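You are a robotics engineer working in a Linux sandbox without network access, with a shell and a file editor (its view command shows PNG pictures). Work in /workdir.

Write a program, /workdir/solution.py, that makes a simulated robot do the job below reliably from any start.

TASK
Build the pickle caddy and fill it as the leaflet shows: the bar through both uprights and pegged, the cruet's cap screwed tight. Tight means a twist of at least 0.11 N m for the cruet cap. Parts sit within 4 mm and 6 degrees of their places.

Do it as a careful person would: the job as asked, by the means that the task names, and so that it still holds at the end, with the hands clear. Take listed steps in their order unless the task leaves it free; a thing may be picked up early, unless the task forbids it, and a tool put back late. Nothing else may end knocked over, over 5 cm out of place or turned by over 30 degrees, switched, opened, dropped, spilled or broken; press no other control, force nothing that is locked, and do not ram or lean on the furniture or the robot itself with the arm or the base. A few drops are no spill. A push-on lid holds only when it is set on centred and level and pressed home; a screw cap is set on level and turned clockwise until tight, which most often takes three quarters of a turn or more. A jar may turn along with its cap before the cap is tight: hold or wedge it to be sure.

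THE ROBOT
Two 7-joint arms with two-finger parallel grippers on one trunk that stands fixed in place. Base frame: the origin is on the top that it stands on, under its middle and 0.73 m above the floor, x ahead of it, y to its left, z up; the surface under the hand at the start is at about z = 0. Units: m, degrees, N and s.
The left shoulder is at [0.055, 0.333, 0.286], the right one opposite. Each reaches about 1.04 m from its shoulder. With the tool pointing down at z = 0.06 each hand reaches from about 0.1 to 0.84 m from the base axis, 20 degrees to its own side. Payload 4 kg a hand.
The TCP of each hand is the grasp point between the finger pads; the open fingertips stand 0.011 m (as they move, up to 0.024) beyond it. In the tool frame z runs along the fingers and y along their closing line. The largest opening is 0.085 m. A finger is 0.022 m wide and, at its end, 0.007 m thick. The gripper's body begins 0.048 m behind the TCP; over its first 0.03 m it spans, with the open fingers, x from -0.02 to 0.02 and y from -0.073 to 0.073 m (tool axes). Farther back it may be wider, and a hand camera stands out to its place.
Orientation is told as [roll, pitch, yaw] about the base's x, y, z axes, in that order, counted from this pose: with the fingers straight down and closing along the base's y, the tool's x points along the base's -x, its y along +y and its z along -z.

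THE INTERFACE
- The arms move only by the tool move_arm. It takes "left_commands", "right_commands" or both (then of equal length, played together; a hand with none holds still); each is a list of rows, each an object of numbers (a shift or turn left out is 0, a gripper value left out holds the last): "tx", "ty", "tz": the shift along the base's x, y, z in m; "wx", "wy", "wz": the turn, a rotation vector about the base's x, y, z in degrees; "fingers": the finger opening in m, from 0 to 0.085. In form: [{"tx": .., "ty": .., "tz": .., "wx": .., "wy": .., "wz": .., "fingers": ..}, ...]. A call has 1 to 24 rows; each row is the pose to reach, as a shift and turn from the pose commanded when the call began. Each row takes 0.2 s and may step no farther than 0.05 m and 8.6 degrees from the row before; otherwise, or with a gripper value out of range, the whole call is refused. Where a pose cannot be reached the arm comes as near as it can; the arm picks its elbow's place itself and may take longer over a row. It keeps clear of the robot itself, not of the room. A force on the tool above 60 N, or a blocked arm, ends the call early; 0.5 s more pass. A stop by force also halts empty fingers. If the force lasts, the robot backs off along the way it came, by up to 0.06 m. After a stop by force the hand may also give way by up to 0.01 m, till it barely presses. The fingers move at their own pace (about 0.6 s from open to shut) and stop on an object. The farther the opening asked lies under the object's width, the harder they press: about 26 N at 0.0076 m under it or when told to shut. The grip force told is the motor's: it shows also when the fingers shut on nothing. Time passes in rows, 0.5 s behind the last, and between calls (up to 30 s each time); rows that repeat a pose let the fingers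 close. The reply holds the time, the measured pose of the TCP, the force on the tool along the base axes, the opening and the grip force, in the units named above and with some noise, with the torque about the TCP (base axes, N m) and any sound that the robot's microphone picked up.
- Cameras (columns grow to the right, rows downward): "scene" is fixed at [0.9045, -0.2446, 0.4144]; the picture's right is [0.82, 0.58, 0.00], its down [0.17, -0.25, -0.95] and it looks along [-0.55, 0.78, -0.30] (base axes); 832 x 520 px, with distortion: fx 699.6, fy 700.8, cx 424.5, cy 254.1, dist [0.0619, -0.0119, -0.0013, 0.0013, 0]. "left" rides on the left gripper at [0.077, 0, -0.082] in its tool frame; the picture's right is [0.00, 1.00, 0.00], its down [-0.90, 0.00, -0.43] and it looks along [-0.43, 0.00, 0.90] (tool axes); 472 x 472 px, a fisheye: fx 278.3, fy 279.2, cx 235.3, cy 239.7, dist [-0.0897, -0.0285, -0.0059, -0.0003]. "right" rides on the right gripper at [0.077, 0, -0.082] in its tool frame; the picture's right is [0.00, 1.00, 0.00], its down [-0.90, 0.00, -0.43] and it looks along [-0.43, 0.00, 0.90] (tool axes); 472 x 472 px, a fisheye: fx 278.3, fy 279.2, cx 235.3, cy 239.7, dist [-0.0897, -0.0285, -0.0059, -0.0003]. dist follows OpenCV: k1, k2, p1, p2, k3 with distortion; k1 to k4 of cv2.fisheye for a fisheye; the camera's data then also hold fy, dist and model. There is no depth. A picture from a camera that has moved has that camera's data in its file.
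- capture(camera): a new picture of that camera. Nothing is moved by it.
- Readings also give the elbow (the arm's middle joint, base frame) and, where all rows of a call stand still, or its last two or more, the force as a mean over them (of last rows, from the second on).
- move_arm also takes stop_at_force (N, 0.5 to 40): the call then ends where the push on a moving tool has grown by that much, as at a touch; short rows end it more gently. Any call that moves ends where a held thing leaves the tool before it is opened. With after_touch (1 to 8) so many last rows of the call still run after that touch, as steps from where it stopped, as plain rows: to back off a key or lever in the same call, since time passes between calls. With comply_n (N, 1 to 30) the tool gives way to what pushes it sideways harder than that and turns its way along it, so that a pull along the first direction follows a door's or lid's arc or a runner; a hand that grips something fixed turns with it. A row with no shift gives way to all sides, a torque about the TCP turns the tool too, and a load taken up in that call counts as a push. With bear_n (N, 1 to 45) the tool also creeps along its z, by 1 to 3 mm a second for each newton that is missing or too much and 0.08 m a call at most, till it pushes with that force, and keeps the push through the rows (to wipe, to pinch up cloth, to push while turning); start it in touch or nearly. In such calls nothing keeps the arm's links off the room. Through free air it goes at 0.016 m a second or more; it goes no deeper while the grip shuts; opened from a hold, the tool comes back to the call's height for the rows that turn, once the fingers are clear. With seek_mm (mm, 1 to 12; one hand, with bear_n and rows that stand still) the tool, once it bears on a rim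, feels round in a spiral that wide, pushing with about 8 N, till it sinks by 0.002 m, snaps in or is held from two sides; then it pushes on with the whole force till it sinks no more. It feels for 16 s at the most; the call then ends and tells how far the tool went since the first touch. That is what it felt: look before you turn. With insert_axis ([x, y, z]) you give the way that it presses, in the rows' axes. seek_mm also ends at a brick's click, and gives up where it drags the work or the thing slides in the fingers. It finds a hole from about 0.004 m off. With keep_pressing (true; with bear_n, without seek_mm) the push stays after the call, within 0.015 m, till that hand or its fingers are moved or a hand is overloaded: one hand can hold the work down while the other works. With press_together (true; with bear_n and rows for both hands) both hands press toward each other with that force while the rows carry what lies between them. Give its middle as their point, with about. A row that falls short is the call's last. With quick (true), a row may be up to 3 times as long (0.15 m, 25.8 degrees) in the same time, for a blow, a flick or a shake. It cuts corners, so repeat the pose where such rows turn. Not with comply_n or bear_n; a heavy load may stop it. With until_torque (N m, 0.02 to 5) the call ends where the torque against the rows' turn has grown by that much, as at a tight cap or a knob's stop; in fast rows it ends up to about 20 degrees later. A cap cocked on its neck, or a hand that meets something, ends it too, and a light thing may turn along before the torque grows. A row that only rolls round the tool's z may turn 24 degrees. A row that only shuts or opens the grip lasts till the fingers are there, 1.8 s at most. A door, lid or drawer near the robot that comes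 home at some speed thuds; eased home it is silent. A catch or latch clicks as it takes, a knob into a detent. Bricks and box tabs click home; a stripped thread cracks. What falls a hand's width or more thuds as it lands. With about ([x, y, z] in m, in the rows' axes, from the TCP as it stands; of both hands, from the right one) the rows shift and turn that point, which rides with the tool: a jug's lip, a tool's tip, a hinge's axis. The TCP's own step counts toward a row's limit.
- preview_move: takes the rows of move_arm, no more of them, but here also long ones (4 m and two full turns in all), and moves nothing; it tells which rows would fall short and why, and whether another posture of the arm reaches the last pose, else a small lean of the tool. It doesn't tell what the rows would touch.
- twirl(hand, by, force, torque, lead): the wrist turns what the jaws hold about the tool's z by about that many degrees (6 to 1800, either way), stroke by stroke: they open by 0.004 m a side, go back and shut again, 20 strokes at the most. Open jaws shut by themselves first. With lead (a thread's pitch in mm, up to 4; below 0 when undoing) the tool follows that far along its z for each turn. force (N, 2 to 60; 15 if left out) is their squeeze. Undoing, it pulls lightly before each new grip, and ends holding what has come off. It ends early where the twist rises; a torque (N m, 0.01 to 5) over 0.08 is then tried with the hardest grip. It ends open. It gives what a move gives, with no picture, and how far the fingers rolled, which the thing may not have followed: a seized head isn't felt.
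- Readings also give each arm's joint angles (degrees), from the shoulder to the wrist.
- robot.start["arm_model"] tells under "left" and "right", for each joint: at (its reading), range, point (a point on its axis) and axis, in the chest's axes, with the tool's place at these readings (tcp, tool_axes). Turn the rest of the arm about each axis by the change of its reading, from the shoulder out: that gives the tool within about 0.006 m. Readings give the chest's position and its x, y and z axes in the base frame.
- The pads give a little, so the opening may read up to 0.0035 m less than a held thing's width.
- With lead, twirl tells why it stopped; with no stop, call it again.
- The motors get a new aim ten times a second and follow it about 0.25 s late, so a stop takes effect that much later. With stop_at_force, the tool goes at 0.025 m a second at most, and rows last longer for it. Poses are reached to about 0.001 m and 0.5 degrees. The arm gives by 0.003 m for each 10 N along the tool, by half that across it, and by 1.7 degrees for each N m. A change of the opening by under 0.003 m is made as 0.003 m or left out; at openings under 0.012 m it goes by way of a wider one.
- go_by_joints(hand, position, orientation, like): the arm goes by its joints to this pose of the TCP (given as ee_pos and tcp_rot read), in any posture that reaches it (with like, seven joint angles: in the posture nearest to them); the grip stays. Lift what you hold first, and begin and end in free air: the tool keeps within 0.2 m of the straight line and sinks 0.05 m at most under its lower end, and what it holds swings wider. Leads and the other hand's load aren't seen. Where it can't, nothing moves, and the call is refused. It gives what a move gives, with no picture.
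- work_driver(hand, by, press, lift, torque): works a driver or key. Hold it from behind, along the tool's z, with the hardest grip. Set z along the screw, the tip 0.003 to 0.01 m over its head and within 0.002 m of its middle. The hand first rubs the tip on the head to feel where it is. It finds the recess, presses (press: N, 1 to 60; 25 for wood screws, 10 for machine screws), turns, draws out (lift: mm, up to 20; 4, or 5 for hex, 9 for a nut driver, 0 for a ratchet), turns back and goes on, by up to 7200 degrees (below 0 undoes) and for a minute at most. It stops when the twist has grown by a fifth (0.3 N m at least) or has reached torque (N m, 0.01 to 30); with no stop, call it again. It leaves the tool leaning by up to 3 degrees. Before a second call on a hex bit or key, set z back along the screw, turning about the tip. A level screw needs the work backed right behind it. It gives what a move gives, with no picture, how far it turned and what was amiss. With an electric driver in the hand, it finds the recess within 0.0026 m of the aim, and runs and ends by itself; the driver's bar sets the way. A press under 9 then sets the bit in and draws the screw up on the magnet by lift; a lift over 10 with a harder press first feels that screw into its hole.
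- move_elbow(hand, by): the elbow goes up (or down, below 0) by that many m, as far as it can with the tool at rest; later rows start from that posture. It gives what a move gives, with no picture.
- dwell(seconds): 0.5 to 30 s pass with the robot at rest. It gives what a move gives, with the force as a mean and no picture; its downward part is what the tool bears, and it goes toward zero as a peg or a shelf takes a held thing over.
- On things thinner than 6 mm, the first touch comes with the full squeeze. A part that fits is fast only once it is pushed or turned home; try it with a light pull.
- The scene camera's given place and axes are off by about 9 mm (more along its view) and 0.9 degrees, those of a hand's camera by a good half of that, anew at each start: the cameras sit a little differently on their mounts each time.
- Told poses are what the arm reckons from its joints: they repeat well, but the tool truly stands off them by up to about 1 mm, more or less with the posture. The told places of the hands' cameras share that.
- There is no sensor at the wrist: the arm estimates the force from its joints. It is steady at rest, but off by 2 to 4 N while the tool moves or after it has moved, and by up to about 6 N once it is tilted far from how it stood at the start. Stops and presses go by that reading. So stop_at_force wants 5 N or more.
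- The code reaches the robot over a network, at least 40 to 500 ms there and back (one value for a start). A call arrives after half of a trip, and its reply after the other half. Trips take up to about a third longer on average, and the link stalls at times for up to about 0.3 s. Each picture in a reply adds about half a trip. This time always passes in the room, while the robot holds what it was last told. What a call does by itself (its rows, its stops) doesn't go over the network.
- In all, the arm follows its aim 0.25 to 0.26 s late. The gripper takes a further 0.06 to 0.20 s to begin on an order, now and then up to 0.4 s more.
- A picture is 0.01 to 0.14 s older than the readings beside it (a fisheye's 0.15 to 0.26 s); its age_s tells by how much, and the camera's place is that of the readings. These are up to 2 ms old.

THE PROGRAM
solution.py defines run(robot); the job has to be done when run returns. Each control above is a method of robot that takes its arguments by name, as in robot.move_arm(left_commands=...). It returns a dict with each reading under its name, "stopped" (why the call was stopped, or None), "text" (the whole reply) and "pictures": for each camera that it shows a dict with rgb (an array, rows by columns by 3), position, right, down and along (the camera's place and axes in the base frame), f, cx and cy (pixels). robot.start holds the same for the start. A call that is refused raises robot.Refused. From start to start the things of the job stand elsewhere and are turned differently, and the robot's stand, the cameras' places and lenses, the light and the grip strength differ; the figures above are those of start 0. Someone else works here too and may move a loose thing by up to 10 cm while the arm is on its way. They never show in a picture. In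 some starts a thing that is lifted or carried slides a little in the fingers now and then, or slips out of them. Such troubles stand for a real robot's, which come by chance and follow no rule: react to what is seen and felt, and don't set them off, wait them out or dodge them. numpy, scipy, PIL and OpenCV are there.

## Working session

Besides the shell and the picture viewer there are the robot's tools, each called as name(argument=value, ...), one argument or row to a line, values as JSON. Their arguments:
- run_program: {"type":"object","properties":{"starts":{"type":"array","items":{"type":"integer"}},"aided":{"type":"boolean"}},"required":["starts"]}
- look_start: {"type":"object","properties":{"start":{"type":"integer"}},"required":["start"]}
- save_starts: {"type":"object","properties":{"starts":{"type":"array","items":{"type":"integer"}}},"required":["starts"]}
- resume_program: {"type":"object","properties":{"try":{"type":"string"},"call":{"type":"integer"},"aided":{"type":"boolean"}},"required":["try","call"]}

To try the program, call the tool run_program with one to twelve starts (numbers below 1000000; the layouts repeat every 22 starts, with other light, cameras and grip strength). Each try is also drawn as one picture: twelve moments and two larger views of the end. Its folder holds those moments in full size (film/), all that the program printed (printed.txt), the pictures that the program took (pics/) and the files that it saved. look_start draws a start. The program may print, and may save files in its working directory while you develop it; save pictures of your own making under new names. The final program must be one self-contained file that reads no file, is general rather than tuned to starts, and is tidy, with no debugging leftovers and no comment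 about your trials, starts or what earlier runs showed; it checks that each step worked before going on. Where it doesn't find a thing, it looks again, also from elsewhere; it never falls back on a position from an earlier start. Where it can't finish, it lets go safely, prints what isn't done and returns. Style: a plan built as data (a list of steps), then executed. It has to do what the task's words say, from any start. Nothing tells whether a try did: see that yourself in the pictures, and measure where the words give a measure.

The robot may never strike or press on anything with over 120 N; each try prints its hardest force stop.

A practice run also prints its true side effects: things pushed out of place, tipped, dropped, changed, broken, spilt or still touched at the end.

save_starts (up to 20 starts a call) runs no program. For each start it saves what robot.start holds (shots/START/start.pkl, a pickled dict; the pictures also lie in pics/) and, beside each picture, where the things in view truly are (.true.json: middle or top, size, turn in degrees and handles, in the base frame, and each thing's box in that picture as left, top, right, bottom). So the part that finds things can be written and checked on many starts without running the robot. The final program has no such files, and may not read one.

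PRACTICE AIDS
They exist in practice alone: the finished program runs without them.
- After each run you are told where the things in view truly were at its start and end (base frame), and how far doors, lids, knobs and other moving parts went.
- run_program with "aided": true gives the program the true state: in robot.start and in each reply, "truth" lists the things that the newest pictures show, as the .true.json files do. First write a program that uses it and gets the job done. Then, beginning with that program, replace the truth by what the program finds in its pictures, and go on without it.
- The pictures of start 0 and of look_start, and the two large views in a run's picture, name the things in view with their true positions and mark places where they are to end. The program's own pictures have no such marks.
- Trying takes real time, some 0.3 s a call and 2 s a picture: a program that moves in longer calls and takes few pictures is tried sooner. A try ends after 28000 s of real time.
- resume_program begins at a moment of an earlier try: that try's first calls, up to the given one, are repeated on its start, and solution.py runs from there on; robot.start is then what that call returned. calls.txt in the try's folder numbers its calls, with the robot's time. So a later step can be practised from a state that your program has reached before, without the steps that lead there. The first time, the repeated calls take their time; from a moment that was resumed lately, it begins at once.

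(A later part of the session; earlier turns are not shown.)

```bash
cd /workdir && cat src/58_hand.py src/60_work.py
```

```text
# ---------------------------------------------------------------- a hand and its load

TOUCH = 7
SAG = 22 * MM  # the room that is left under a load, as it may slide down in the fingers


def aligned(thing, target):
    """The target pose, spun as far as the thing's symmetry allows toward how it is turned now."""
    if thing.solid.round:
        return frame(target[:3, 3], swing(thing.pose[:3, 2], target[:3, 2]) @ thing.pose[:3, :3])
    return min((target @ frame(rotation=turn(spin * Z)) for spin in (0, np.pi)),
               key=lambda pose: gap_between(pose, thing.pose)[1])


class Hand:
    """An arm that moves among known things, and the load that it holds."""

    def __init__(self, robot, side):
        self.arm, self.things, self.seats = Arm(robot, side), {}, {}
        self.load = self.grip = self.in_hand = self.as_taken = self.taken_from = None

    @property
    def slide(self):
        """How far the load has slid down in the fingers."""
        return (self.arm.pose @ (self.as_taken - self.in_hand))[2, 3]

    def others(self, thing):
        return [other for other in self.things.values() if other is not thing]

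    def follow(self):
        """Keeps the load's pose up with the hand, and notices when it has slipped out."""
        if self.load is None:
            return
        self.load.pose = self.arm.pose @ self.in_hand
        if self.arm.opening < (self.grip.width - 5) * MM:
            name, self.load = self.load.name, None
            raise Trouble(f"the {name} slipped out of the fingers")

    def move(self, goal, step=45 * MM, **options):
        """Goes straight to the goal; tells whether nothing stopped the hand."""
        finished = self.arm.move(goal, step, **options)
        self.follow()
        return finished

    def travel(self, goal, opening=None):
        """Goes to the goal over whatever is in the way."""
        for _ in range(2):
            body = [hand_points(frame(), width) for width in {self.arm.opening, opening or self.arm.opening}]
            if self.load:
                load = carry(self.in_hand, self.load.solid.skin)
                body += [load, load - SAG * self.arm.pose[2, :3], load - SAG * goal[2, :3]]
            self.arm.play(rows_through(route(self.arm.pose, goal, np.vstack(body), self.others(self.load))), opening)
            self.follow()
            distance, angle = gap_between(self.arm.pose, goal)
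            if distance < 4 * MM and angle < 3 * DEG:
                return
            if norm(self.arm.force) > 12:
                break
        raise Trouble("the hand did not get to its goal")

    def tool_for(self, target):
        """The tool's pose that has the load at the target."""
        return aligned(self.load, target) @ inverse(self.in_hand)

    def come_down(self, thing, tool):
        """Goes the last bit of the way to that pose on the thing, feeling for what may be in the way."""
        self.move(backed(tool, 0.8 * APPROACH))
        self.move(tool, 5 * MM, stop_at_force=TOUCH + 1)
        if gap_between(self.arm.pose, tool)[0] > 3.5 * MM:
            raise Trouble(f"the hand was held up on its way to the {thing.name}")

    def close_on(self, thing, grip):
        self.arm.set_opening((grip.width - 8) * MM)
        if not -4.5 < self.arm.opening / MM - grip.width < 2.5:
            self.arm.set_opening(grip.opening)
            raise Trouble(f"the fingers did not close on the {thing.name} as they should")
        self.load, self.grip, self.taken_from = thing, grip, thing.pose
        self.in_hand = self.as_taken = inverse(self.arm.pose) @ thing.pose
        self.seats.pop(thing.name, None)

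    def carry_to(self, tool):
        """Draws the load gently up and out of what it stands in, and brings it to that pose of the tool."""
        self.move(shifted(self.arm.pose, 24 * MM * Z), 6 * MM)
        self.travel(tool)

    def let_go(self, retreat=APPROACH):
        self.load = None
        self.arm.set_opening((self.grip.width + 9) * MM)
        goal = backed(self.arm.pose, retreat)
        if retreat and not self.move(goal, 15 * MM):
            self.move(goal, 15 * MM)

    def put_down(self, goal):
        """Lowers the load from just above the goal till it touches, and leaves it there."""
        self.move(shifted(self.tool_for(goal), 20 * MM * Z), 10 * MM)
        self.move(shifted(self.tool_for(goal), -(6 * MM + self.slide) * Z), 2 * MM, stop_at_force=TOUCH)
        self.let_go()

    def press(self, force, poses):
        """Plays the poses while the tool bears down with that force."""
        self.arm.play(poses, bear_n=force, insert_axis=[0.0, 0.0, -1.0])
        self.follow()

    def ease_off(self):
        """Takes the push off the tool."""
        for _ in range(3):
            if self.arm.force[2] > 3.5:
                self.move(shifted(self.arm.pose, 0.3 * MM * self.arm.force[2] * Z))

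    def recover(self):
        """Puts back whatever the hand still holds, and lifts the hand clear."""
        if not self.load:
            self.move(backed(self.arm.pose, 30 * MM), 15 * MM)
        elif self.load.name in self.seats:
            self.let_go()
        else:
            self.move(shifted(self.arm.pose, (25 * MM + self.slide) * Z), 8 * MM)
            self.travel(shifted(self.taken_from @ inverse(self.in_hand), 25 * MM * Z))
            self.put_down(self.taken_from)

    def withdraw(self):
        """Leaves the hand empty and clear of the work."""
        try:
            self.recover()
        except Trouble:
            if self.load:
                self.move(shifted(self.arm.pose, -self.load.centre[2] * Z), 3 * MM, stop_at_force=TOUCH)
                self.let_go()
        self.move(shifted(self.arm.pose, max(0.28 - self.arm.pose[2, 3], 0) * Z), 25 * MM)


# ---------------------------------------------------------------- looking, taking and leaving

WORK_AREA = np.array([[0.03, 0.06], [0.68, 1.24]])
SURVEY = [frame((x, y, z), tool_axes(yaw * DEG, lean * DEG * X)) for x, y, z, yaw, lean in (
    (0.30, 0.85, 0.28, -10, 0), (0.33, 0.62, 0.28, -20, 0), (0.33, 0.40, 0.28, -90, 0), (0.34, 0.22, 0.28, -110, 0),
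    (0.37, 0.40, 0.28, -180, 0), (0.36, 0.64, 0.28, -180, 0), (0.34, 0.86, 0.28, -180, 0), (0.28, 0.95, 0.26, -260, 15))]
SEARCH_ORDER = ("upright 1", "upright 2", "bar", "shaker", "cruet", "blue lid", "blue crock", "white crock",
                "white lid", "cap", "peg 1", "peg 2")
GLIMPSED, SEEN, WELL_SEEN = 0.2, 0.42, 0.62
HELPER_PARKED = frame((0.40, 0.22, 0.33), tool_axes(0))
CRAMPED, HELPER_REACH = 0.135, 0.79


def overlooks(point):
    """Tool poses from which the camera looks down on the point from three sides."""
    turns = [tool_axes(heading(point - SHOULDER) - np.pi + roll * DEG) for roll in (-110, -5, 100)]
    return [frame(point - 0.05 * axes[:, 0] + 0.22 * Z, axes) for axes in turns]


class Worker(Hand):
    """The left hand with its camera, what it knows of the room, and the right hand as its helper."""

    def __init__(self, robot):
        super().__init__(robot, "left")
        self.robot, self.mount, self.helper = robot, Mount(), Hand(robot, "right")
        self.things = {"table": Thing("table", TABLE, pose=frame(2 * X)),
                       "column": Thing("column", COLUMN, pose=frame(SHOULDER * (1, 1, 0))),
                       "right column": Thing("column", COLUMN, pose=frame(SHOULDER * (1, -1, 0)))}
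        self.strays, self.failed_takes = set(), []

    @property
    def base(self):
        return self.things["base"]

    def note_seat(self, thing):
        """Remembers where the thing sits on the base, so that it moves along with the base."""
        self.seats[thing.name] = inverse(self.base.pose) @ thing.pose

    def note_rack(self, thing):
        """Remembers the rack that the thing stands in, if it does."""
        if thing.solid in RACKS and tilt_of(thing.pose) < 10 * DEG and thing.pose[2, 3] < BOARD_TOP + 3 * MM:
            place = frame((*thing.pose[:2, 3], BOARD_TOP), turn(heading(thing.pose[:3, 0]) * Z))
            self.things[f"rack of {thing.name}"] = Thing("rack", RACKS[thing.solid], pose=place)

    # ---- looking

    def look(self):
        """Takes a picture, and notes which loose parts it does not show where they were."""
        self.arm.rest()
        self.follow()
        picture = self.robot.capture(camera="left")["pictures"]["left"]
        view = View(picture, self.arm.pose, self.arm.opening, self.mount)
        loose = [thing for thing in self.others(self.load) if thing.name in SEARCH_ORDER and thing.name not in self.seats]
        self.strays.update(thing.name for thing in loose if missing(thing, view, self.others(thing)))
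        return view

    def look_from(self, tools):
        views = []
        for tool in tools:
            self.travel(tool)
            views.append(self.look())
        return views

    def look_at(self, thing):
        return self.look_from(viewpoints(thing, self.others(thing), self.arm.opening, self.arm.pose))

    def area(self, around=None, reach=140 * MM):
        """The part of the table that is worth searching, all of it or about a point."""
        area = np.minimum(WORK_AREA, (self.things["table"].pose[0, 3], np.inf))
        return area if around is None else np.clip(around[:2] + [[-reach], [reach]], *area)

    def find(self, thing, views, area, enough, count=3):
        """Searches the area for the thing and keeps its pose if it fits well enough."""
        results = search(thing, views, self.others(thing), area, count)
        if not results or results[0][0] < enough:
            return False
        thing.pose = results[0][1]
        self.things[thing.name] = thing
        return True

    def survey(self):
        """Looks over the table, learns how the camera sits, and finds the board and the parts."""
        self.helper.move(HELPER_PARKED)
        self.arm.set_opening(WIDE_OPEN)
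        views = self.look_from(SURVEY)
        board, base = Thing("board", BOARD, "black"), Thing("base", *PARTS["base"])
        if not all(self.find(thing, views, self.area(), 0.05, 1) for thing in (board, base)):
            raise Trouble("the board and the base are not to be seen")
        close = self.look_from(overlooks(base.centre))
        fit(base, close, at_rest(base), (), (14, 10, 7, 5, 3, 2, 2), self.mount)
        base.pose = match(base, close, [board])[1]
        views += close
        board.pose = match(board, views, [base])[1]
        self.things["table"].pose = frame(table_edge(views, board) * X)
        behind_board = np.array([[board.centre[0] - 0.27, 0.2], [board.centre[0] - 0.155, 1.1]])
        for _, pose in search(Thing("leaflet", LEAFLET, "white"), views, [], behind_board, 1):
            self.things["leaflet"] = Thing("leaflet", LEAFLET_STAND, pose=pose)
        for name in SEARCH_ORDER:
            thing = Thing(name, *PARTS[name])
            if self.find(thing, views, self.area(), GLIMPSED):
                self.note_rack(thing)
        fit(base, views, at_rest(base), self.others(base), (4, 3, 2, 2), self.mount)

    def locate(self, thing, views):
        """Fits the thing in close views: where it was believed to be, or else nearby."""
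        def likelier(plain, odd):
            """An odd pose has to differ from a plain one, and to fit much better."""
            skin = thing.solid.skin
            apart = norm(carry(aligned(thing.at(plain[1]), odd[1]), skin) - carry(plain[1], skin)).max()
            return odd if apart > 2.5 * MM and odd[0] > max(plain[0] + 0.15, SEEN) else plain

        others, loose = self.others(thing), thing.at(thing.pose)
        loose_score = fit(loose, views, Belief(thing.pose, (4, 4, 4), (6, 6, 6)), others)
        loose_score -= 0.25 * wrong_marks(loose, views, others)
        score, pose = likelier(match(thing, views, others), (loose_score, loose.pose))
        if score < WELL_SEEN:
            score, pose = best([(score, pose)] + search(thing, views, others, self.area(thing.centre), 2, True))
        if score < WELL_SEEN:
            score, pose = likelier((score, pose), tumbled(thing.at(pose), views, others))
        if score >= GLIMPSED:
            thing.pose = pose
        return score

    def inspect(self, name):
        """Finds a part from close by, if need be after a search of the whole table; gives the views."""
        thing = self.things.get(name) or Thing(name, *PARTS[name])
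        for attempt in range(4):
            if thing.pose is None or attempt == 2:
                self.travel(SURVEY[0], WIDE_OPEN)
                if not self.find(thing, self.look_from(SURVEY), self.area(), GLIMPSED, 5):
                    break
            believed, views = thing.centre, self.look_at(thing)
            if views and self.locate(thing, views) >= SEEN and norm(thing.centre - believed) < 40 * MM:
                self.strays.discard(name)
                return views
        raise Trouble(f"the {name} is not to be seen")

    def find_strays(self):
        """Looks for the parts that have left their places, so that the hand keeps clear of them."""
        for name in sorted(self.strays - set(self.seats)):
            thing = self.things[name]
            views = self.look_at(thing)
            if views:
                self.locate(thing, views)
        self.strays.clear()

    def see_base(self, views):
        """Fits the base anew, and with it all that has been put into it; tells whether it was seen."""
        base, others = self.base, self.others(self.base)

        def trial(shift, yaw):
            thing = base.at(shifted(turned(base.pose, turn(yaw * DEG * Z), base.centre), shift))
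            return fit(thing, views, at_rest(thing), others, (7, 4, 2.5, 2)), thing.pose

        score, pose = trial(0, 0)
        if score < 0.72:
            nearby = [trial(8 * MM * level(way), yaw) for way in spread(0, 2 * np.pi, 61 * DEG) for yaw in (-3, 3)]
            nearby += [trial(way * along * MM * base.pose[:3, 0], 0) for along in range(8, 48, 7) for way in (-1, 1)]
            score, pose = best([(score, pose)] + nearby)
        if score >= 0.45:
            self.move_base(pose)
        return score >= 0.45

    def move_base(self, pose):
        self.base.pose = pose
        for name, seat in self.seats.items():
            if self.things[name] is not self.load:
                self.things[name].pose = pose @ seat

    def find_base(self):
        """Rises and looks down on the base, searching round about if it has gone; gives the views."""
        base = self.base
        self.move(shifted(self.arm.pose, max(0.24 - self.arm.pose[2, 3], 0) * Z), 25 * MM)
        views = self.look_from(overlooks(base.centre))
        if not self.see_base(views):
            others = [other for other in self.others(base) if other.name not in self.seats]
            for _, pose in search(base, views, others, self.area(base.centre, 250 * MM), 1):
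                self.move_base(aligned(base, pose))
            if not self.see_base(views):
                raise Trouble("the base is not to be seen")
        return views

    def look_at_base(self):
        """A view that shows the base: from where the hand is, or else from above."""
        view = self.look()
        return view if self.see_base([view]) else self.find_base()[-1]

    def see_load(self, view):
        """Fits the load in the fingers; tells whether it was seen there. If not, it is taken to hang far down."""
        load, others, closing = self.load, self.others(self.load), view.tool[:3, 1]
        taken, across = view.tool @ self.as_taken, unit(np.cross(closing, Z))
        pinch = carry(taken, np.multiply(self.grip.point, MM))
        axes = np.column_stack([across, closing, np.cross(across, closing)])

        def trial(slide, swung):
            thing = load.at(shifted(turned(taken, turn(swung * DEG * closing), pinch), -slide * MM * Z))
            belief = Belief(thing.pose, (0.03, 1, 3) if slide else (1, 1, 0.03), (0.03, 3 if swung else 0.03, 0.1), axes, pinch)
            return fit(thing, [view], belief, others, (5, 3, 2, 2)) - 0.1 * bool(slide) - 0.2 * bool(swung), thing.pose

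        results = [trial(0, 0)]
        if best(results)[0] < 0.6:
            results += [trial(slide, 0) for slide in (3, 7, 11, 15, 19, 24)]
        if best(results)[0] < 0.35:
            results += [trial(slide, swung) for slide in (0, 4, 10) for swung in (-6, 6, -14, 14)]
        score, pose = best(results)
        seen = score > 0.25 or load.solid.round
        load.pose = pose if seen else shifted(taken, -35 * MM * Z)
        self.in_hand = inverse(view.tool) @ load.pose
        return seen

    def check_load(self, view):
        if not self.see_load(view):
            raise Trouble(f"the {self.load.name} hangs askew in the fingers")

    # ---- taking and leaving

    def take(self, thing, hold, views):
        """Grips the thing as the hold says, after a last look from just above it."""
        on_thing, others, seen = inverse(thing.pose) @ hold.take, self.others(thing), thing.at(thing.pose)
        self.failed_takes.append(hold.take)
        self.travel(backed(hold.take, APPROACH), hold.grip.opening)
        view = self.look()
        if fit(seen, [view], at_rest(thing), others) < 0.25 or norm(seen.centre - thing.centre) > 3 * MM:
            self.failed_takes.pop()
            raise Trouble(f"the {thing.name} is no longer where it was")
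        fit(thing, views + [view], at_rest(thing), others, (3, 2, 2))
        self.note_rack(thing)
        self.come_down(thing, thing.pose @ on_thing)
        self.close_on(thing, hold.grip)
        self.failed_takes.pop()

    def free_spots(self, thing, reach):
        """Spots on the board, within that reach of the right shoulder, with room for the thing; the handiest first."""
        board, offers = self.things["board"], []
        others = [other for other in self.others(thing) if other.solid not in (BOARD, TABLE)]
        for x, y in itertools.product(spread(-0.12, 0.11, 20 * MM), spread(-0.33, 0.33, 20 * MM)):
            spot = carry(board.pose, np.array([x, y, BOARD_TOP]))
            room = gaps(spot + np.outer((15, 50, 100), Z) * MM, others, 0.1).min() - min(thing.solid.high[:2].max(), 40 * MM)
            cost = strain(frame(spot + 50 * MM * Z, tool_axes(heading(spot - SHOULDER) - np.pi)))
            if room > 15 * MM and cost < np.inf and norm(spot[:2] - SHOULDER[:2] * (1, -1)) < reach:
                offers.append((2 * cost - 30 * min(room, 60 * MM) + 2 * norm(spot - thing.centre), spot))
        spots = []
        for _, spot in sorted(offers, key=lambda offer: offer[0]):
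            if len(spots) < 5 and all(norm(spot - other) > 70 * MM for other in spots):
                spots.append(spot)
        return spots

    def better_rests(self, thing, reach=np.inf):
        """Poses on the board from which the thing is easier to take, the best kind first."""
        solid, spots = thing.solid, self.free_spots(thing, reach)
        if solid.round:
            leaning = [[turn(tilt * DEG * level(way)) for way in spread(0, 2 * np.pi, 90 * DEG)] for tilt in (25, 38)]
            lying = [swing(Z, level(way * DEG)) for way in (-135, -90, 180, -45, 135, 0)]
            kinds = [[np.eye(3)], *leaning, lying] if solid in (LID, CAP) else [[np.eye(3)], lying]
        else:
            face = thing.pose[:3, 2 if solid is BAR else 0]
            flat = swing(face, np.copysign(1, face[2]) * Z) @ thing.pose[:3, :3]
            kinds = [[turn(yaw * Z) @ flat for yaw in np.radians([90, -90, 180, 0, 45, -45])]]
        board = self.things["board"]
        others = [other for other in self.others(thing) if other.solid not in (BOARD, TABLE)]
        for rotations, spot in itertools.product(kinds, spots):
            for pose in settled(solid, np.array(rotations), spot, [board]):
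                if gaps(carry(pose, solid.skin), others).min() > 12 * MM:
                    yield pose

    def put_down(self, goal):
        self.see_load(self.look())
        super().put_down(goal)

    def get_help(self, thing):
        """Has the right hand bring the thing out into the open; tells whether it had a way to."""
        helper = self.helper
        helper.things = {name: other.at(mirrored(other.pose)) for name, other in self.things.items()}
        twin = helper.things[thing.name]
        for goal in self.better_rests(thing, HELPER_REACH):
            hold = find_hold(twin, mirrored(goal), helper.others(twin), GRIPS[thing.solid], avoid=self.failed_takes)
            if hold:
                break
        else:
            return False
        self.travel(SURVEY[0])
        self.failed_takes.append(hold.take)
        del helper.things["column"]  # it cannot be passed over, and the robot keeps the hand off it anyway
        try:
            helper.travel(backed(hold.take, APPROACH), hold.grip.opening)
            helper.arm.raise_elbow()
            helper.come_down(twin, hold.take)
            helper.close_on(twin, hold.grip)
            helper.carry_to(shifted(hold.leave, 25 * MM * Z))
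            helper.put_down(mirrored(goal))
            self.failed_takes.pop()
        finally:
            helper.withdraw()
            helper.travel(HELPER_PARKED)
            thing.pose = mirrored(twin.pose)
        return True

    def set_right(self, thing, views, leads_on):
        """Takes a thing that lies awkwardly and sets it down in a pose that leads on, or at least in another."""
        def differs(pose):
            return norm(thing.at(pose).centre - thing.centre) > 60 * MM or angle_between(pose[:3, 2], thing.pose[:3, 2]) > 60 * DEG

        cramped = norm((thing.centre - SHOULDER)[:2]) < CRAMPED
        if cramped and len(self.failed_takes) < 2 and self.get_help(thing):
            return
        rests = list(self.better_rests(thing))
        for goal in itertools.chain(filter(leads_on, rests), filter(differs, rests)):
            hold = find_hold(thing, goal, self.others(thing), GRIPS[thing.solid], avoid=self.failed_takes)
            if hold:
                self.take(thing, hold, views)
                self.carry_to(shifted(hold.leave, 25 * MM * Z))
                self.put_down(goal)
                return
        if not self.get_help(thing):
            raise Trouble(f"the {thing.name} cannot be reached")

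    def fetch(self, thing, views, goal, above):
        """Brings the part to that height above the goal. A round part is first stood up."""
        grips = GRIPS[thing.solid]

        def leads_on(pose):
            if thing.solid in (LID, CAP) or (thing.solid.round and tilt_of(pose) < DEG):
                return True
            target = frame((*thing.at(pose).centre[:2], BOARD_TOP)) if thing.solid.round else goal
            return find_hold(thing.at(pose), target, self.others(thing), grips)

        for _ in range(4):
            hold, others = None, self.others(thing)
            if not thing.solid.round:
                hold = find_hold(thing, goal, others, grips, avoid=self.failed_takes)
            elif tilt_of(thing.pose) < 2 * DEG:
                hold = find_hold(thing, goal, others, grips[:1], SLANTS[:1 if thing.solid is CAP else 5], self.failed_takes)
            if hold:
                self.take(thing, hold, views)
                self.carry_to(shifted(hold.leave, above * Z))
                return
            self.set_right(thing, views, leads_on)
            views = self.inspect(thing.name)
        raise Trouble(f"the {thing.name} could not be set right")
```

```bash
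cd /workdir && cat src/70_steps.py
```

```text
# ---------------------------------------------------------------- putting a part into its seat

HOVER = 8 * MM
NUDGES = np.array([(0, 0), (0, 0), (1.7, 0), (-1.7, 0), (0, 1.7), (0, -1.7), (3.4, 0), (-3.4, 0)]) * MM


@dataclass
class Step:
    """What is done with a part: its place (mm) on another part, how deep (mm) that lies, and the push home (N)."""
    action: callable
    part: str
    on: str
    place: tuple
    depth: float = 0.0
    push: float = 0.0

    def seat(self, worker):
        return worker.things[self.on].pose @ frame(np.multiply(self.place, MM))


def see_bar(worker, views):
    """Fits the bar, which lies loose in the windows; tells how well that went."""
    bar = worker.things["bar"]
    score = fit(bar, views, Belief(bar.pose, (3, 1, 0.01), (0.01, 0.01, 0.3), bar.pose[:3, :3]), worker.others(bar), (5, 3, 2, 2))
    worker.note_seat(bar)
    return score


def aim(worker, step):
    """After a fresh look: the tool's pose that has the load in its seat."""
    view = worker.look_at_base() if step.on in PARTS else worker.look()
    worker.check_load(view)
    if step.on == "bar":
        see_bar(worker, [view])
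    return worker.tool_for(step.seat(worker))


def insert(worker, step):
    """Lowers the load into its seat; where it lands on the rim, it tries again a little to the side."""
    depth = step.depth * MM
    for ahead, aside in NUDGES:
        for _ in range(2):
            goal = aim(worker, step)
            offset = worker.arm.pose[:3, 3] - goal[:3, 3]
            if norm(offset[:2]) < 6 * MM and offset[2] > depth + 2 * MM:
                break
            worker.travel(shifted(goal, (depth + HOVER) * Z))
        goal = shifted(goal, ahead * np.cross(Z, goal[:3, 1]) + aside * goal[:3, 1])
        worker.move(shifted(goal, (depth + 3 * MM) * Z), 12 * MM)
        worker.move(shifted(goal, -2 * MM * Z), 2 * MM, stop_at_force=TOUCH)
        deep_enough = max((depth - worker.slide) / 2, 3 * MM)
        if deep_enough < worker.arm.pose[2, 3] - goal[2, 3] < depth - 3 * MM:
            worker.move(shifted(goal, -2 * MM * Z), 2 * MM, stop_at_force=TOUCH)
        if worker.arm.pose[2, 3] - goal[2, 3] < deep_enough:
            return
        worker.move(shifted(goal, (depth + HOVER) * Z), 10 * MM)
    raise Trouble(f"the {step.part} did not go into its seat")


def is_seated(worker, step, views):
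    """Whether the views show the part in its seat."""
    thing = worker.things[step.part]
    thing.pose = aligned(thing, step.seat(worker))
    seen = thing.at(thing.pose)
    score = fit(seen, views, Belief(thing.pose, (0.5, 0.5, 0.5), (0.5, 0.5, 0.5)), worker.others(thing))
    return score >= 0.33 and norm(seen.centre - thing.centre) < 3 * MM and gap_between(seen.pose, thing.pose)[1] < 5 * DEG


def check_seat(worker, step):
    """Makes sure that the part is in its seat; in doubt it looks from other sides."""
    thing = worker.things[step.part]
    worker.seats.pop(step.part, None)
    if not (is_seated(worker, step, [worker.look_at_base()]) or is_seated(worker, step, worker.look_at(thing))):
        raise Trouble(f"the {thing.name} does not sit in its seat")
    worker.note_seat(thing)


def bring(worker, step, views):
    worker.fetch(worker.things[step.part], views, step.seat(worker), step.depth * MM + SAG)
    insert(worker, step)
    if step.push:
        worker.press(step.push, [worker.arm.pose] * 4)
    worker.ease_off()
    worker.let_go()


def put_in(worker, step):
    """Puts the part into its seat. One that has fallen over is first stood in its rack again, if it has one."""
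    views, rack = worker.inspect(step.part), f"rack of {step.part}"
    if rack in worker.things and tilt_of(worker.things[step.part].pose) > 45 * DEG:
        bring(worker, Step(bring, step.part, rack, (0, 0, 0), depth=16), views)
        views = worker.inspect(step.part)
    bring(worker, step, views)
    check_seat(worker, step)


# ---------------------------------------------------------------- screwing the cap on

THREAD_LENGTH, THREAD_PITCH = 6.5 * MM, 3 * MM
CAP_GRIP = Grip((0, 0, 9), 5, 32)
TIGHT = 0.125


def free_stroke(worker, cap_pose):
    """The tool's pose on the cap from which it can turn farthest clockwise, and how far."""
    others = [thing for thing in worker.things.values() if thing.name not in ("cap", "cruet")]
    step, tools = 5, [frame(cap_pose[:3, 3]) @ CAP_GRIP.tool(-spin, 0) for spin in range(0, 360, 5)]
    costs = np.array([strain(tool) if gaps(hand_points(tool, 42 * MM), others).min() > 3 * MM else np.inf for tool in tools])
    offers = [(np.roll(costs, -first)[:count + 1].max() - count / 2, first, count)
              for first in range(len(tools)) for count in range(6, 19)]
    cost, first, count = min(offers)
    if cost == np.inf:
        raise Trouble("there is no room to turn the cap")
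    return tools[first], count * step * DEG


def turn_cap(worker, start, angle, push, wedge=0.0):
    """One stroke: takes the cap, bears on it and turns it clockwise; gives the twist that it bore at the end.

    Bearing down keeps the cruet from turning along, and leaning it by the wedge jams it in its well.
    """
    arm, cap = worker.arm, worker.things["cap"]

    def grasp():
        return frame(carry(cap.pose, CAP_GRIP.tool(0, 0)[:3, 3]), start[:3, :3])

    worker.move(grasp(), 10 * MM)
    if not worker.see_base([worker.look()]):
        worker.find_base()
        worker.travel(backed(grasp(), 35 * MM))
    worker.move(grasp(), 10 * MM)
    worker.close_on(cap, CAP_GRIP)
    worker.note_seat(cap)
    foot = worker.things["cruet"].pose[:3, 3] + 9 * MM * Z
    worker.move(shifted(turned(arm.pose, turn(-wedge * worker.base.pose[:3, 0]), foot), -0.3 * MM * push * Z))
    worker.press(push, [arm.pose] * 2 + line(arm.pose, arm.pose @ frame(rotation=turn(angle * Z))))
    loaded = arm.torque[2]
    worker.ease_off()
    twist = loaded - arm.torque[2]
    worker.let_go(0)
    return twist


def screw_on(worker, step):
    """Sets the cap on, runs it down its thread, and tightens it till two strokes have met the full twist."""
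    def risen(rise):
        return replace(step, place=np.add(step.place, max(rise, 0) / MM * Z))

    def note_cap(rise):
        worker.things[step.part].pose = risen(rise).seat(worker)
        worker.note_seat(worker.things[step.part])

    rise, twists = THREAD_LENGTH, []
    if step.part in worker.seats:
        rise = worker.things[step.part].pose[2, 3] - step.seat(worker)[2, 3]
        check_seat(worker, risen(rise))
    else:
        put_in(worker, replace(risen(rise), push=TOUCH))
    start, angle = free_stroke(worker, step.seat(worker))
    worker.travel(backed(start, 40 * MM), 42 * MM)
    while rise > 0.7 * MM:
        turn_cap(worker, start, angle, 9)
        rise -= THREAD_PITCH * angle / (2 * np.pi)
        note_cap(rise)
    while len(twists) < 12 and sum(twist >= TIGHT for twist in twists) < 2:
        twists.append(turn_cap(worker, start, min(angle, 45 * DEG), step.push, min(3 + len(twists), 6) * DEG))
        note_cap(0)
    worker.move(backed(worker.arm.pose, APPROACH), 15 * MM)
    check_seat(worker, step)
    if max(twists) < TIGHT:
        print("not done: the cap is screwed down, but was not felt to be tight")


# ---------------------------------------------------------------- threading the bar

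BAR_END, OUTER_FACE, INNER_FACE = 125 * MM, 93 * MM, 83 * MM
BALANCED = BAR_END - SLOT_X * MM
BAR_GRIP = Grip((24, 0, 0), 5, 16, (180,))
HALF_TURN = frame(rotation=turn(np.pi * Z))
WINDOW_NUDGES = np.array([(0, 0), (0, 1.5), (0, -1.5), (1.5, 0), (-1.5, 0), (0, 3), (0, -3), (1.5, 1.5), (-1.5, -1.5),
                          (-1.5, 1.5), (1.5, -1.5), (0, 4.5), (0, -4.5)]) * MM


def window_line(worker, direction):
    """The pose midway between the two windows whose x runs through them, about in that direction."""
    middle = worker.base.pose @ frame((6 + WINDOW_Z) * MM * Z)
    return middle if middle[:3, 0] @ direction > 0 else middle @ HALF_TURN


def bar_with_tip_at(worker, direction, tip):
    return window_line(worker, direction) @ frame((tip - BAR_END) * X)


def tip_place(worker, direction):
    """How far along the line of the windows the bar's leading end is."""
    return local(window_line(worker, direction), worker.things["bar"].centre)[0] + BAR_END


def enter_window(worker, direction, face):
    """Pushes the bar's tip into the window in that face; where it butts, it tries again a little off."""
    for aside, up in WINDOW_NUDGES:
        view = worker.look()
        worker.see_base([view])
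        worker.check_load(view)
        pivot = window_line(worker, direction) @ frame((face - 2 * SLOT_X * MM) * X)
        nudge = swing(pivot[:3, 0], pivot[:3, :3] @ (2 * SLOT_X * MM, aside, up))
        before, near, within = (worker.tool_for(turned(bar_with_tip_at(worker, direction, face + depth * MM), nudge, pivot[:3, 3]))
                                for depth in (-6, -3, 16))
        worker.move(before, 10 * MM)
        worker.move(near)
        worker.move(within, 2 * MM, stop_at_force=6)
        worker.see_base([worker.look()])
        if tip_place(worker, direction) > face + 12.5 * MM:
            worker.note_seat(worker.load)
            return True
        worker.move(shifted(worker.arm.pose, -14 * MM * pivot[:3, 0]), 4 * MM)
    return False


def slide_bar(worker, direction, tip):
    """Slides the bar along the windows till its tip is there."""
    for _ in range(3):
        goal = worker.tool_for(bar_with_tip_at(worker, direction, tip))
        worker.move(goal, 5 * MM, stop_at_force=9)
        worker.see_base([worker.look()])
        if abs(tip_place(worker, direction) - tip) < 1.2 * MM:
            return


def rest_bar(worker):
    """Leaves the bar lying on the sills."""
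    bar = worker.load
    worker.move(shifted(worker.arm.pose, -0.5 * MM * Z))
    worker.note_seat(bar)
    worker.let_go()


def ways_to_thread(worker, pose):
    """The ways to bring the bar from that pose to a window: the hold, the bar's pose for it and the direction."""
    bar, ways = worker.things["bar"], []
    others = worker.others(bar)
    for lying, direction in itertools.product((pose, pose @ HALF_TURN), np.outer((1, -1), worker.base.pose[:3, 0])):
        entry = bar_with_tip_at(worker, direction, -OUTER_FACE - 8 * MM)
        room = gaps(carry(entry @ frame(-10 * MM * X), BAR.skin), others).min()
        hold = room > 8 * MM and find_hold(bar.at(lying), entry, others, [BAR_GRIP], SLANTS[:7], worker.failed_takes)
        if hold and strain(shifted(hold.leave, 135 * MM * direction)) < np.inf:
            ways.append((hold, lying, direction))
    return sorted(ways, key=lambda way: way[0].cost)


def start_bar(worker):
    """Takes the bar from the table and pushes it through the first window till it balances there."""
    for _ in range(3):
        views, bar = worker.inspect("bar"), worker.things["bar"]
        ways = ways_to_thread(worker, bar.pose)
        if ways:
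            break
        worker.set_right(bar, views, lambda pose: ways_to_thread(worker, pose))
    else:
        raise Trouble("there is no way to bring the bar to a window")
    hold, bar.pose, direction = ways[0]
    worker.take(bar, hold, views)
    worker.carry_to(hold.leave)
    worker.look_at_base()
    worker.travel(worker.tool_for(bar_with_tip_at(worker, direction, -OUTER_FACE - 8 * MM)))
    if not enter_window(worker, direction, -OUTER_FACE):
        raise Trouble("the bar does not go into the first window")
    slide_bar(worker, direction, BALANCED)
    rest_bar(worker)


def find_resting_bar(worker):
    """Fits the bar where it was left in the windows, level or tipped either way; gives the views."""
    bar = worker.things["bar"]
    views = worker.look_at(bar)
    worker.see_base(views)
    windows = aligned(bar, window_line(worker, X))
    along = local(windows, bar.centre)[0]
    sill, resting = carry(windows, np.sign(along) * SLOT_X * MM * X), windows @ frame((along, 0, -0.5 * MM))
    trials = [bar.at(turned(resting, turn(pitch * DEG * resting[:3, 1]), sill)) for pitch in (0, -5, 5)]
    scores = [fit(trial, views, Belief(trial.pose, (3, 0.2, 0.01), (0.01, leeway, 3), trial.pose[:3, :3], sill),
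                  worker.others(bar), (9, 6, 4, 2.5, 2)) - 0.03 * leeway for trial, leeway in zip(trials, (0.01, 2, 2))]
    if max(scores) < SEEN:
        del worker.seats["bar"]
        raise Trouble("the bar is no longer in the window")
    bar.pose = trials[np.argmax(scores)].pose
    worker.note_seat(bar)
    return views


def centre_bar(worker, views):
    """Takes the bar between the uprights and slides it on through the second window to the middle."""
    bar = worker.things["bar"]
    direction = worker.base.centre - bar.centre
    direction, goal = window_line(worker, direction)[:3, 0], aligned(bar, window_line(worker, direction))
    along = local(bar.pose, (bar.centre + goal[:3, 3]) / 2)[0] / MM
    grips = [Grip((along, 0, 0), 5, 16, (0,)), Grip((-along, 0, 0), 5, 16, (180,))]
    hold = find_hold(bar, goal, worker.others(bar), grips, SLANTS[:5], worker.failed_takes)
    if not hold:
        raise Trouble("the bar cannot be reached between the uprights")
    worker.take(bar, hold, views)
    worker.note_seat(bar)
    through = tip_place(worker, direction) > OUTER_FACE
    if not through:
        worker.move(worker.tool_for(bar_with_tip_at(worker, direction, tip_place(worker, direction))), 3 * MM)
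        slide_bar(worker, direction, INNER_FACE - 8 * MM)
        through = enter_window(worker, direction, INNER_FACE)
    slide_bar(worker, direction, BAR_END if through else BALANCED)
    rest_bar(worker)


def thread_bar(worker, step):
    if step.part not in worker.seats:
        start_bar(worker)
    for _ in range(5):
        views = find_resting_bar(worker)
        if norm(worker.things[step.part].centre - step.seat(worker)[:3, 3]) < 2 * MM:
            return
        centre_bar(worker, views)
    raise Trouble("the bar does not come to the middle")


# ---------------------------------------------------------------- the job, in the leaflet's order

PLAN = [
    Step(put_in, "upright 1", "base", (-SLOT_X, 0, 6), depth=18, push=14),
    Step(put_in, "upright 2", "base", (SLOT_X, 0, 6), depth=18, push=14),
    Step(put_in, "white crock", "base", (*WELLS["white crock"][:2], 6), depth=18, push=10),
    Step(put_in, "blue crock", "base", (*WELLS["blue crock"][:2], 6), depth=18, push=10),
    Step(put_in, "white lid", "white crock", (0, 0, 46), depth=6, push=30),
    Step(put_in, "blue lid", "blue crock", (0, 0, 46), depth=6, push=30),
    Step(put_in, "cruet", "base", (*WELLS["cruet"][:2], 6), depth=18, push=10),
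    Step(screw_on, "cap", "cruet", (0, 0, 62), depth=5.5, push=15),
    Step(put_in, "shaker", "base", (*WELLS["shaker"][:2], 6), depth=18, push=10),
    Step(thread_bar, "bar", "base", (0, 0, 130)),
    Step(put_in, "peg 1", "bar", (-PEG_X, 0, -14), depth=22),
    Step(put_in, "peg 2", "bar", (PEG_X, 0, -14), depth=22),
]


def carry_out(worker, step, tries=5):
    """Does one step, starting it afresh after a trouble; tells whether it is done."""
    worker.failed_takes.clear()
    for attempt in range(tries):
        try:
            if attempt:
                worker.recover()
            worker.find_strays()
            step.action(worker, step)
            return True
        except (Trouble, worker.robot.Refused) as trouble:
            print(f"{step.part}: {trouble}")
    return False


def review(worker):
    """Looks the caddy over; gives the steps whose parts have left their seats. A part vouches for what it sits on."""
    views, undone, vouched = worker.find_base(), [], {step.on for step in PLAN}
    for step in (step for step in PLAN if step.part not in vouched):
        if not (is_seated(worker, step, views) or is_seated(worker, step, worker.look_at(worker.things[step.part]))):
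            del worker.seats[step.part]
            undone.append(step)
    return undone


def run(robot):
    worker, to_do = Worker(robot), list(PLAN)
    try:
        worker.survey()
        for _ in range(2):
            while to_do and carry_out(worker, to_do[0]):
                to_do.pop(0)
            if to_do:
                break
            to_do = review(worker)
            if not to_do:
                break
    except (Trouble, robot.Refused) as trouble:
        print(trouble)
    worker.withdraw()
    print("not done: " + ", ".join(step.part for step in to_do) if to_do else "the caddy is built and filled")
```

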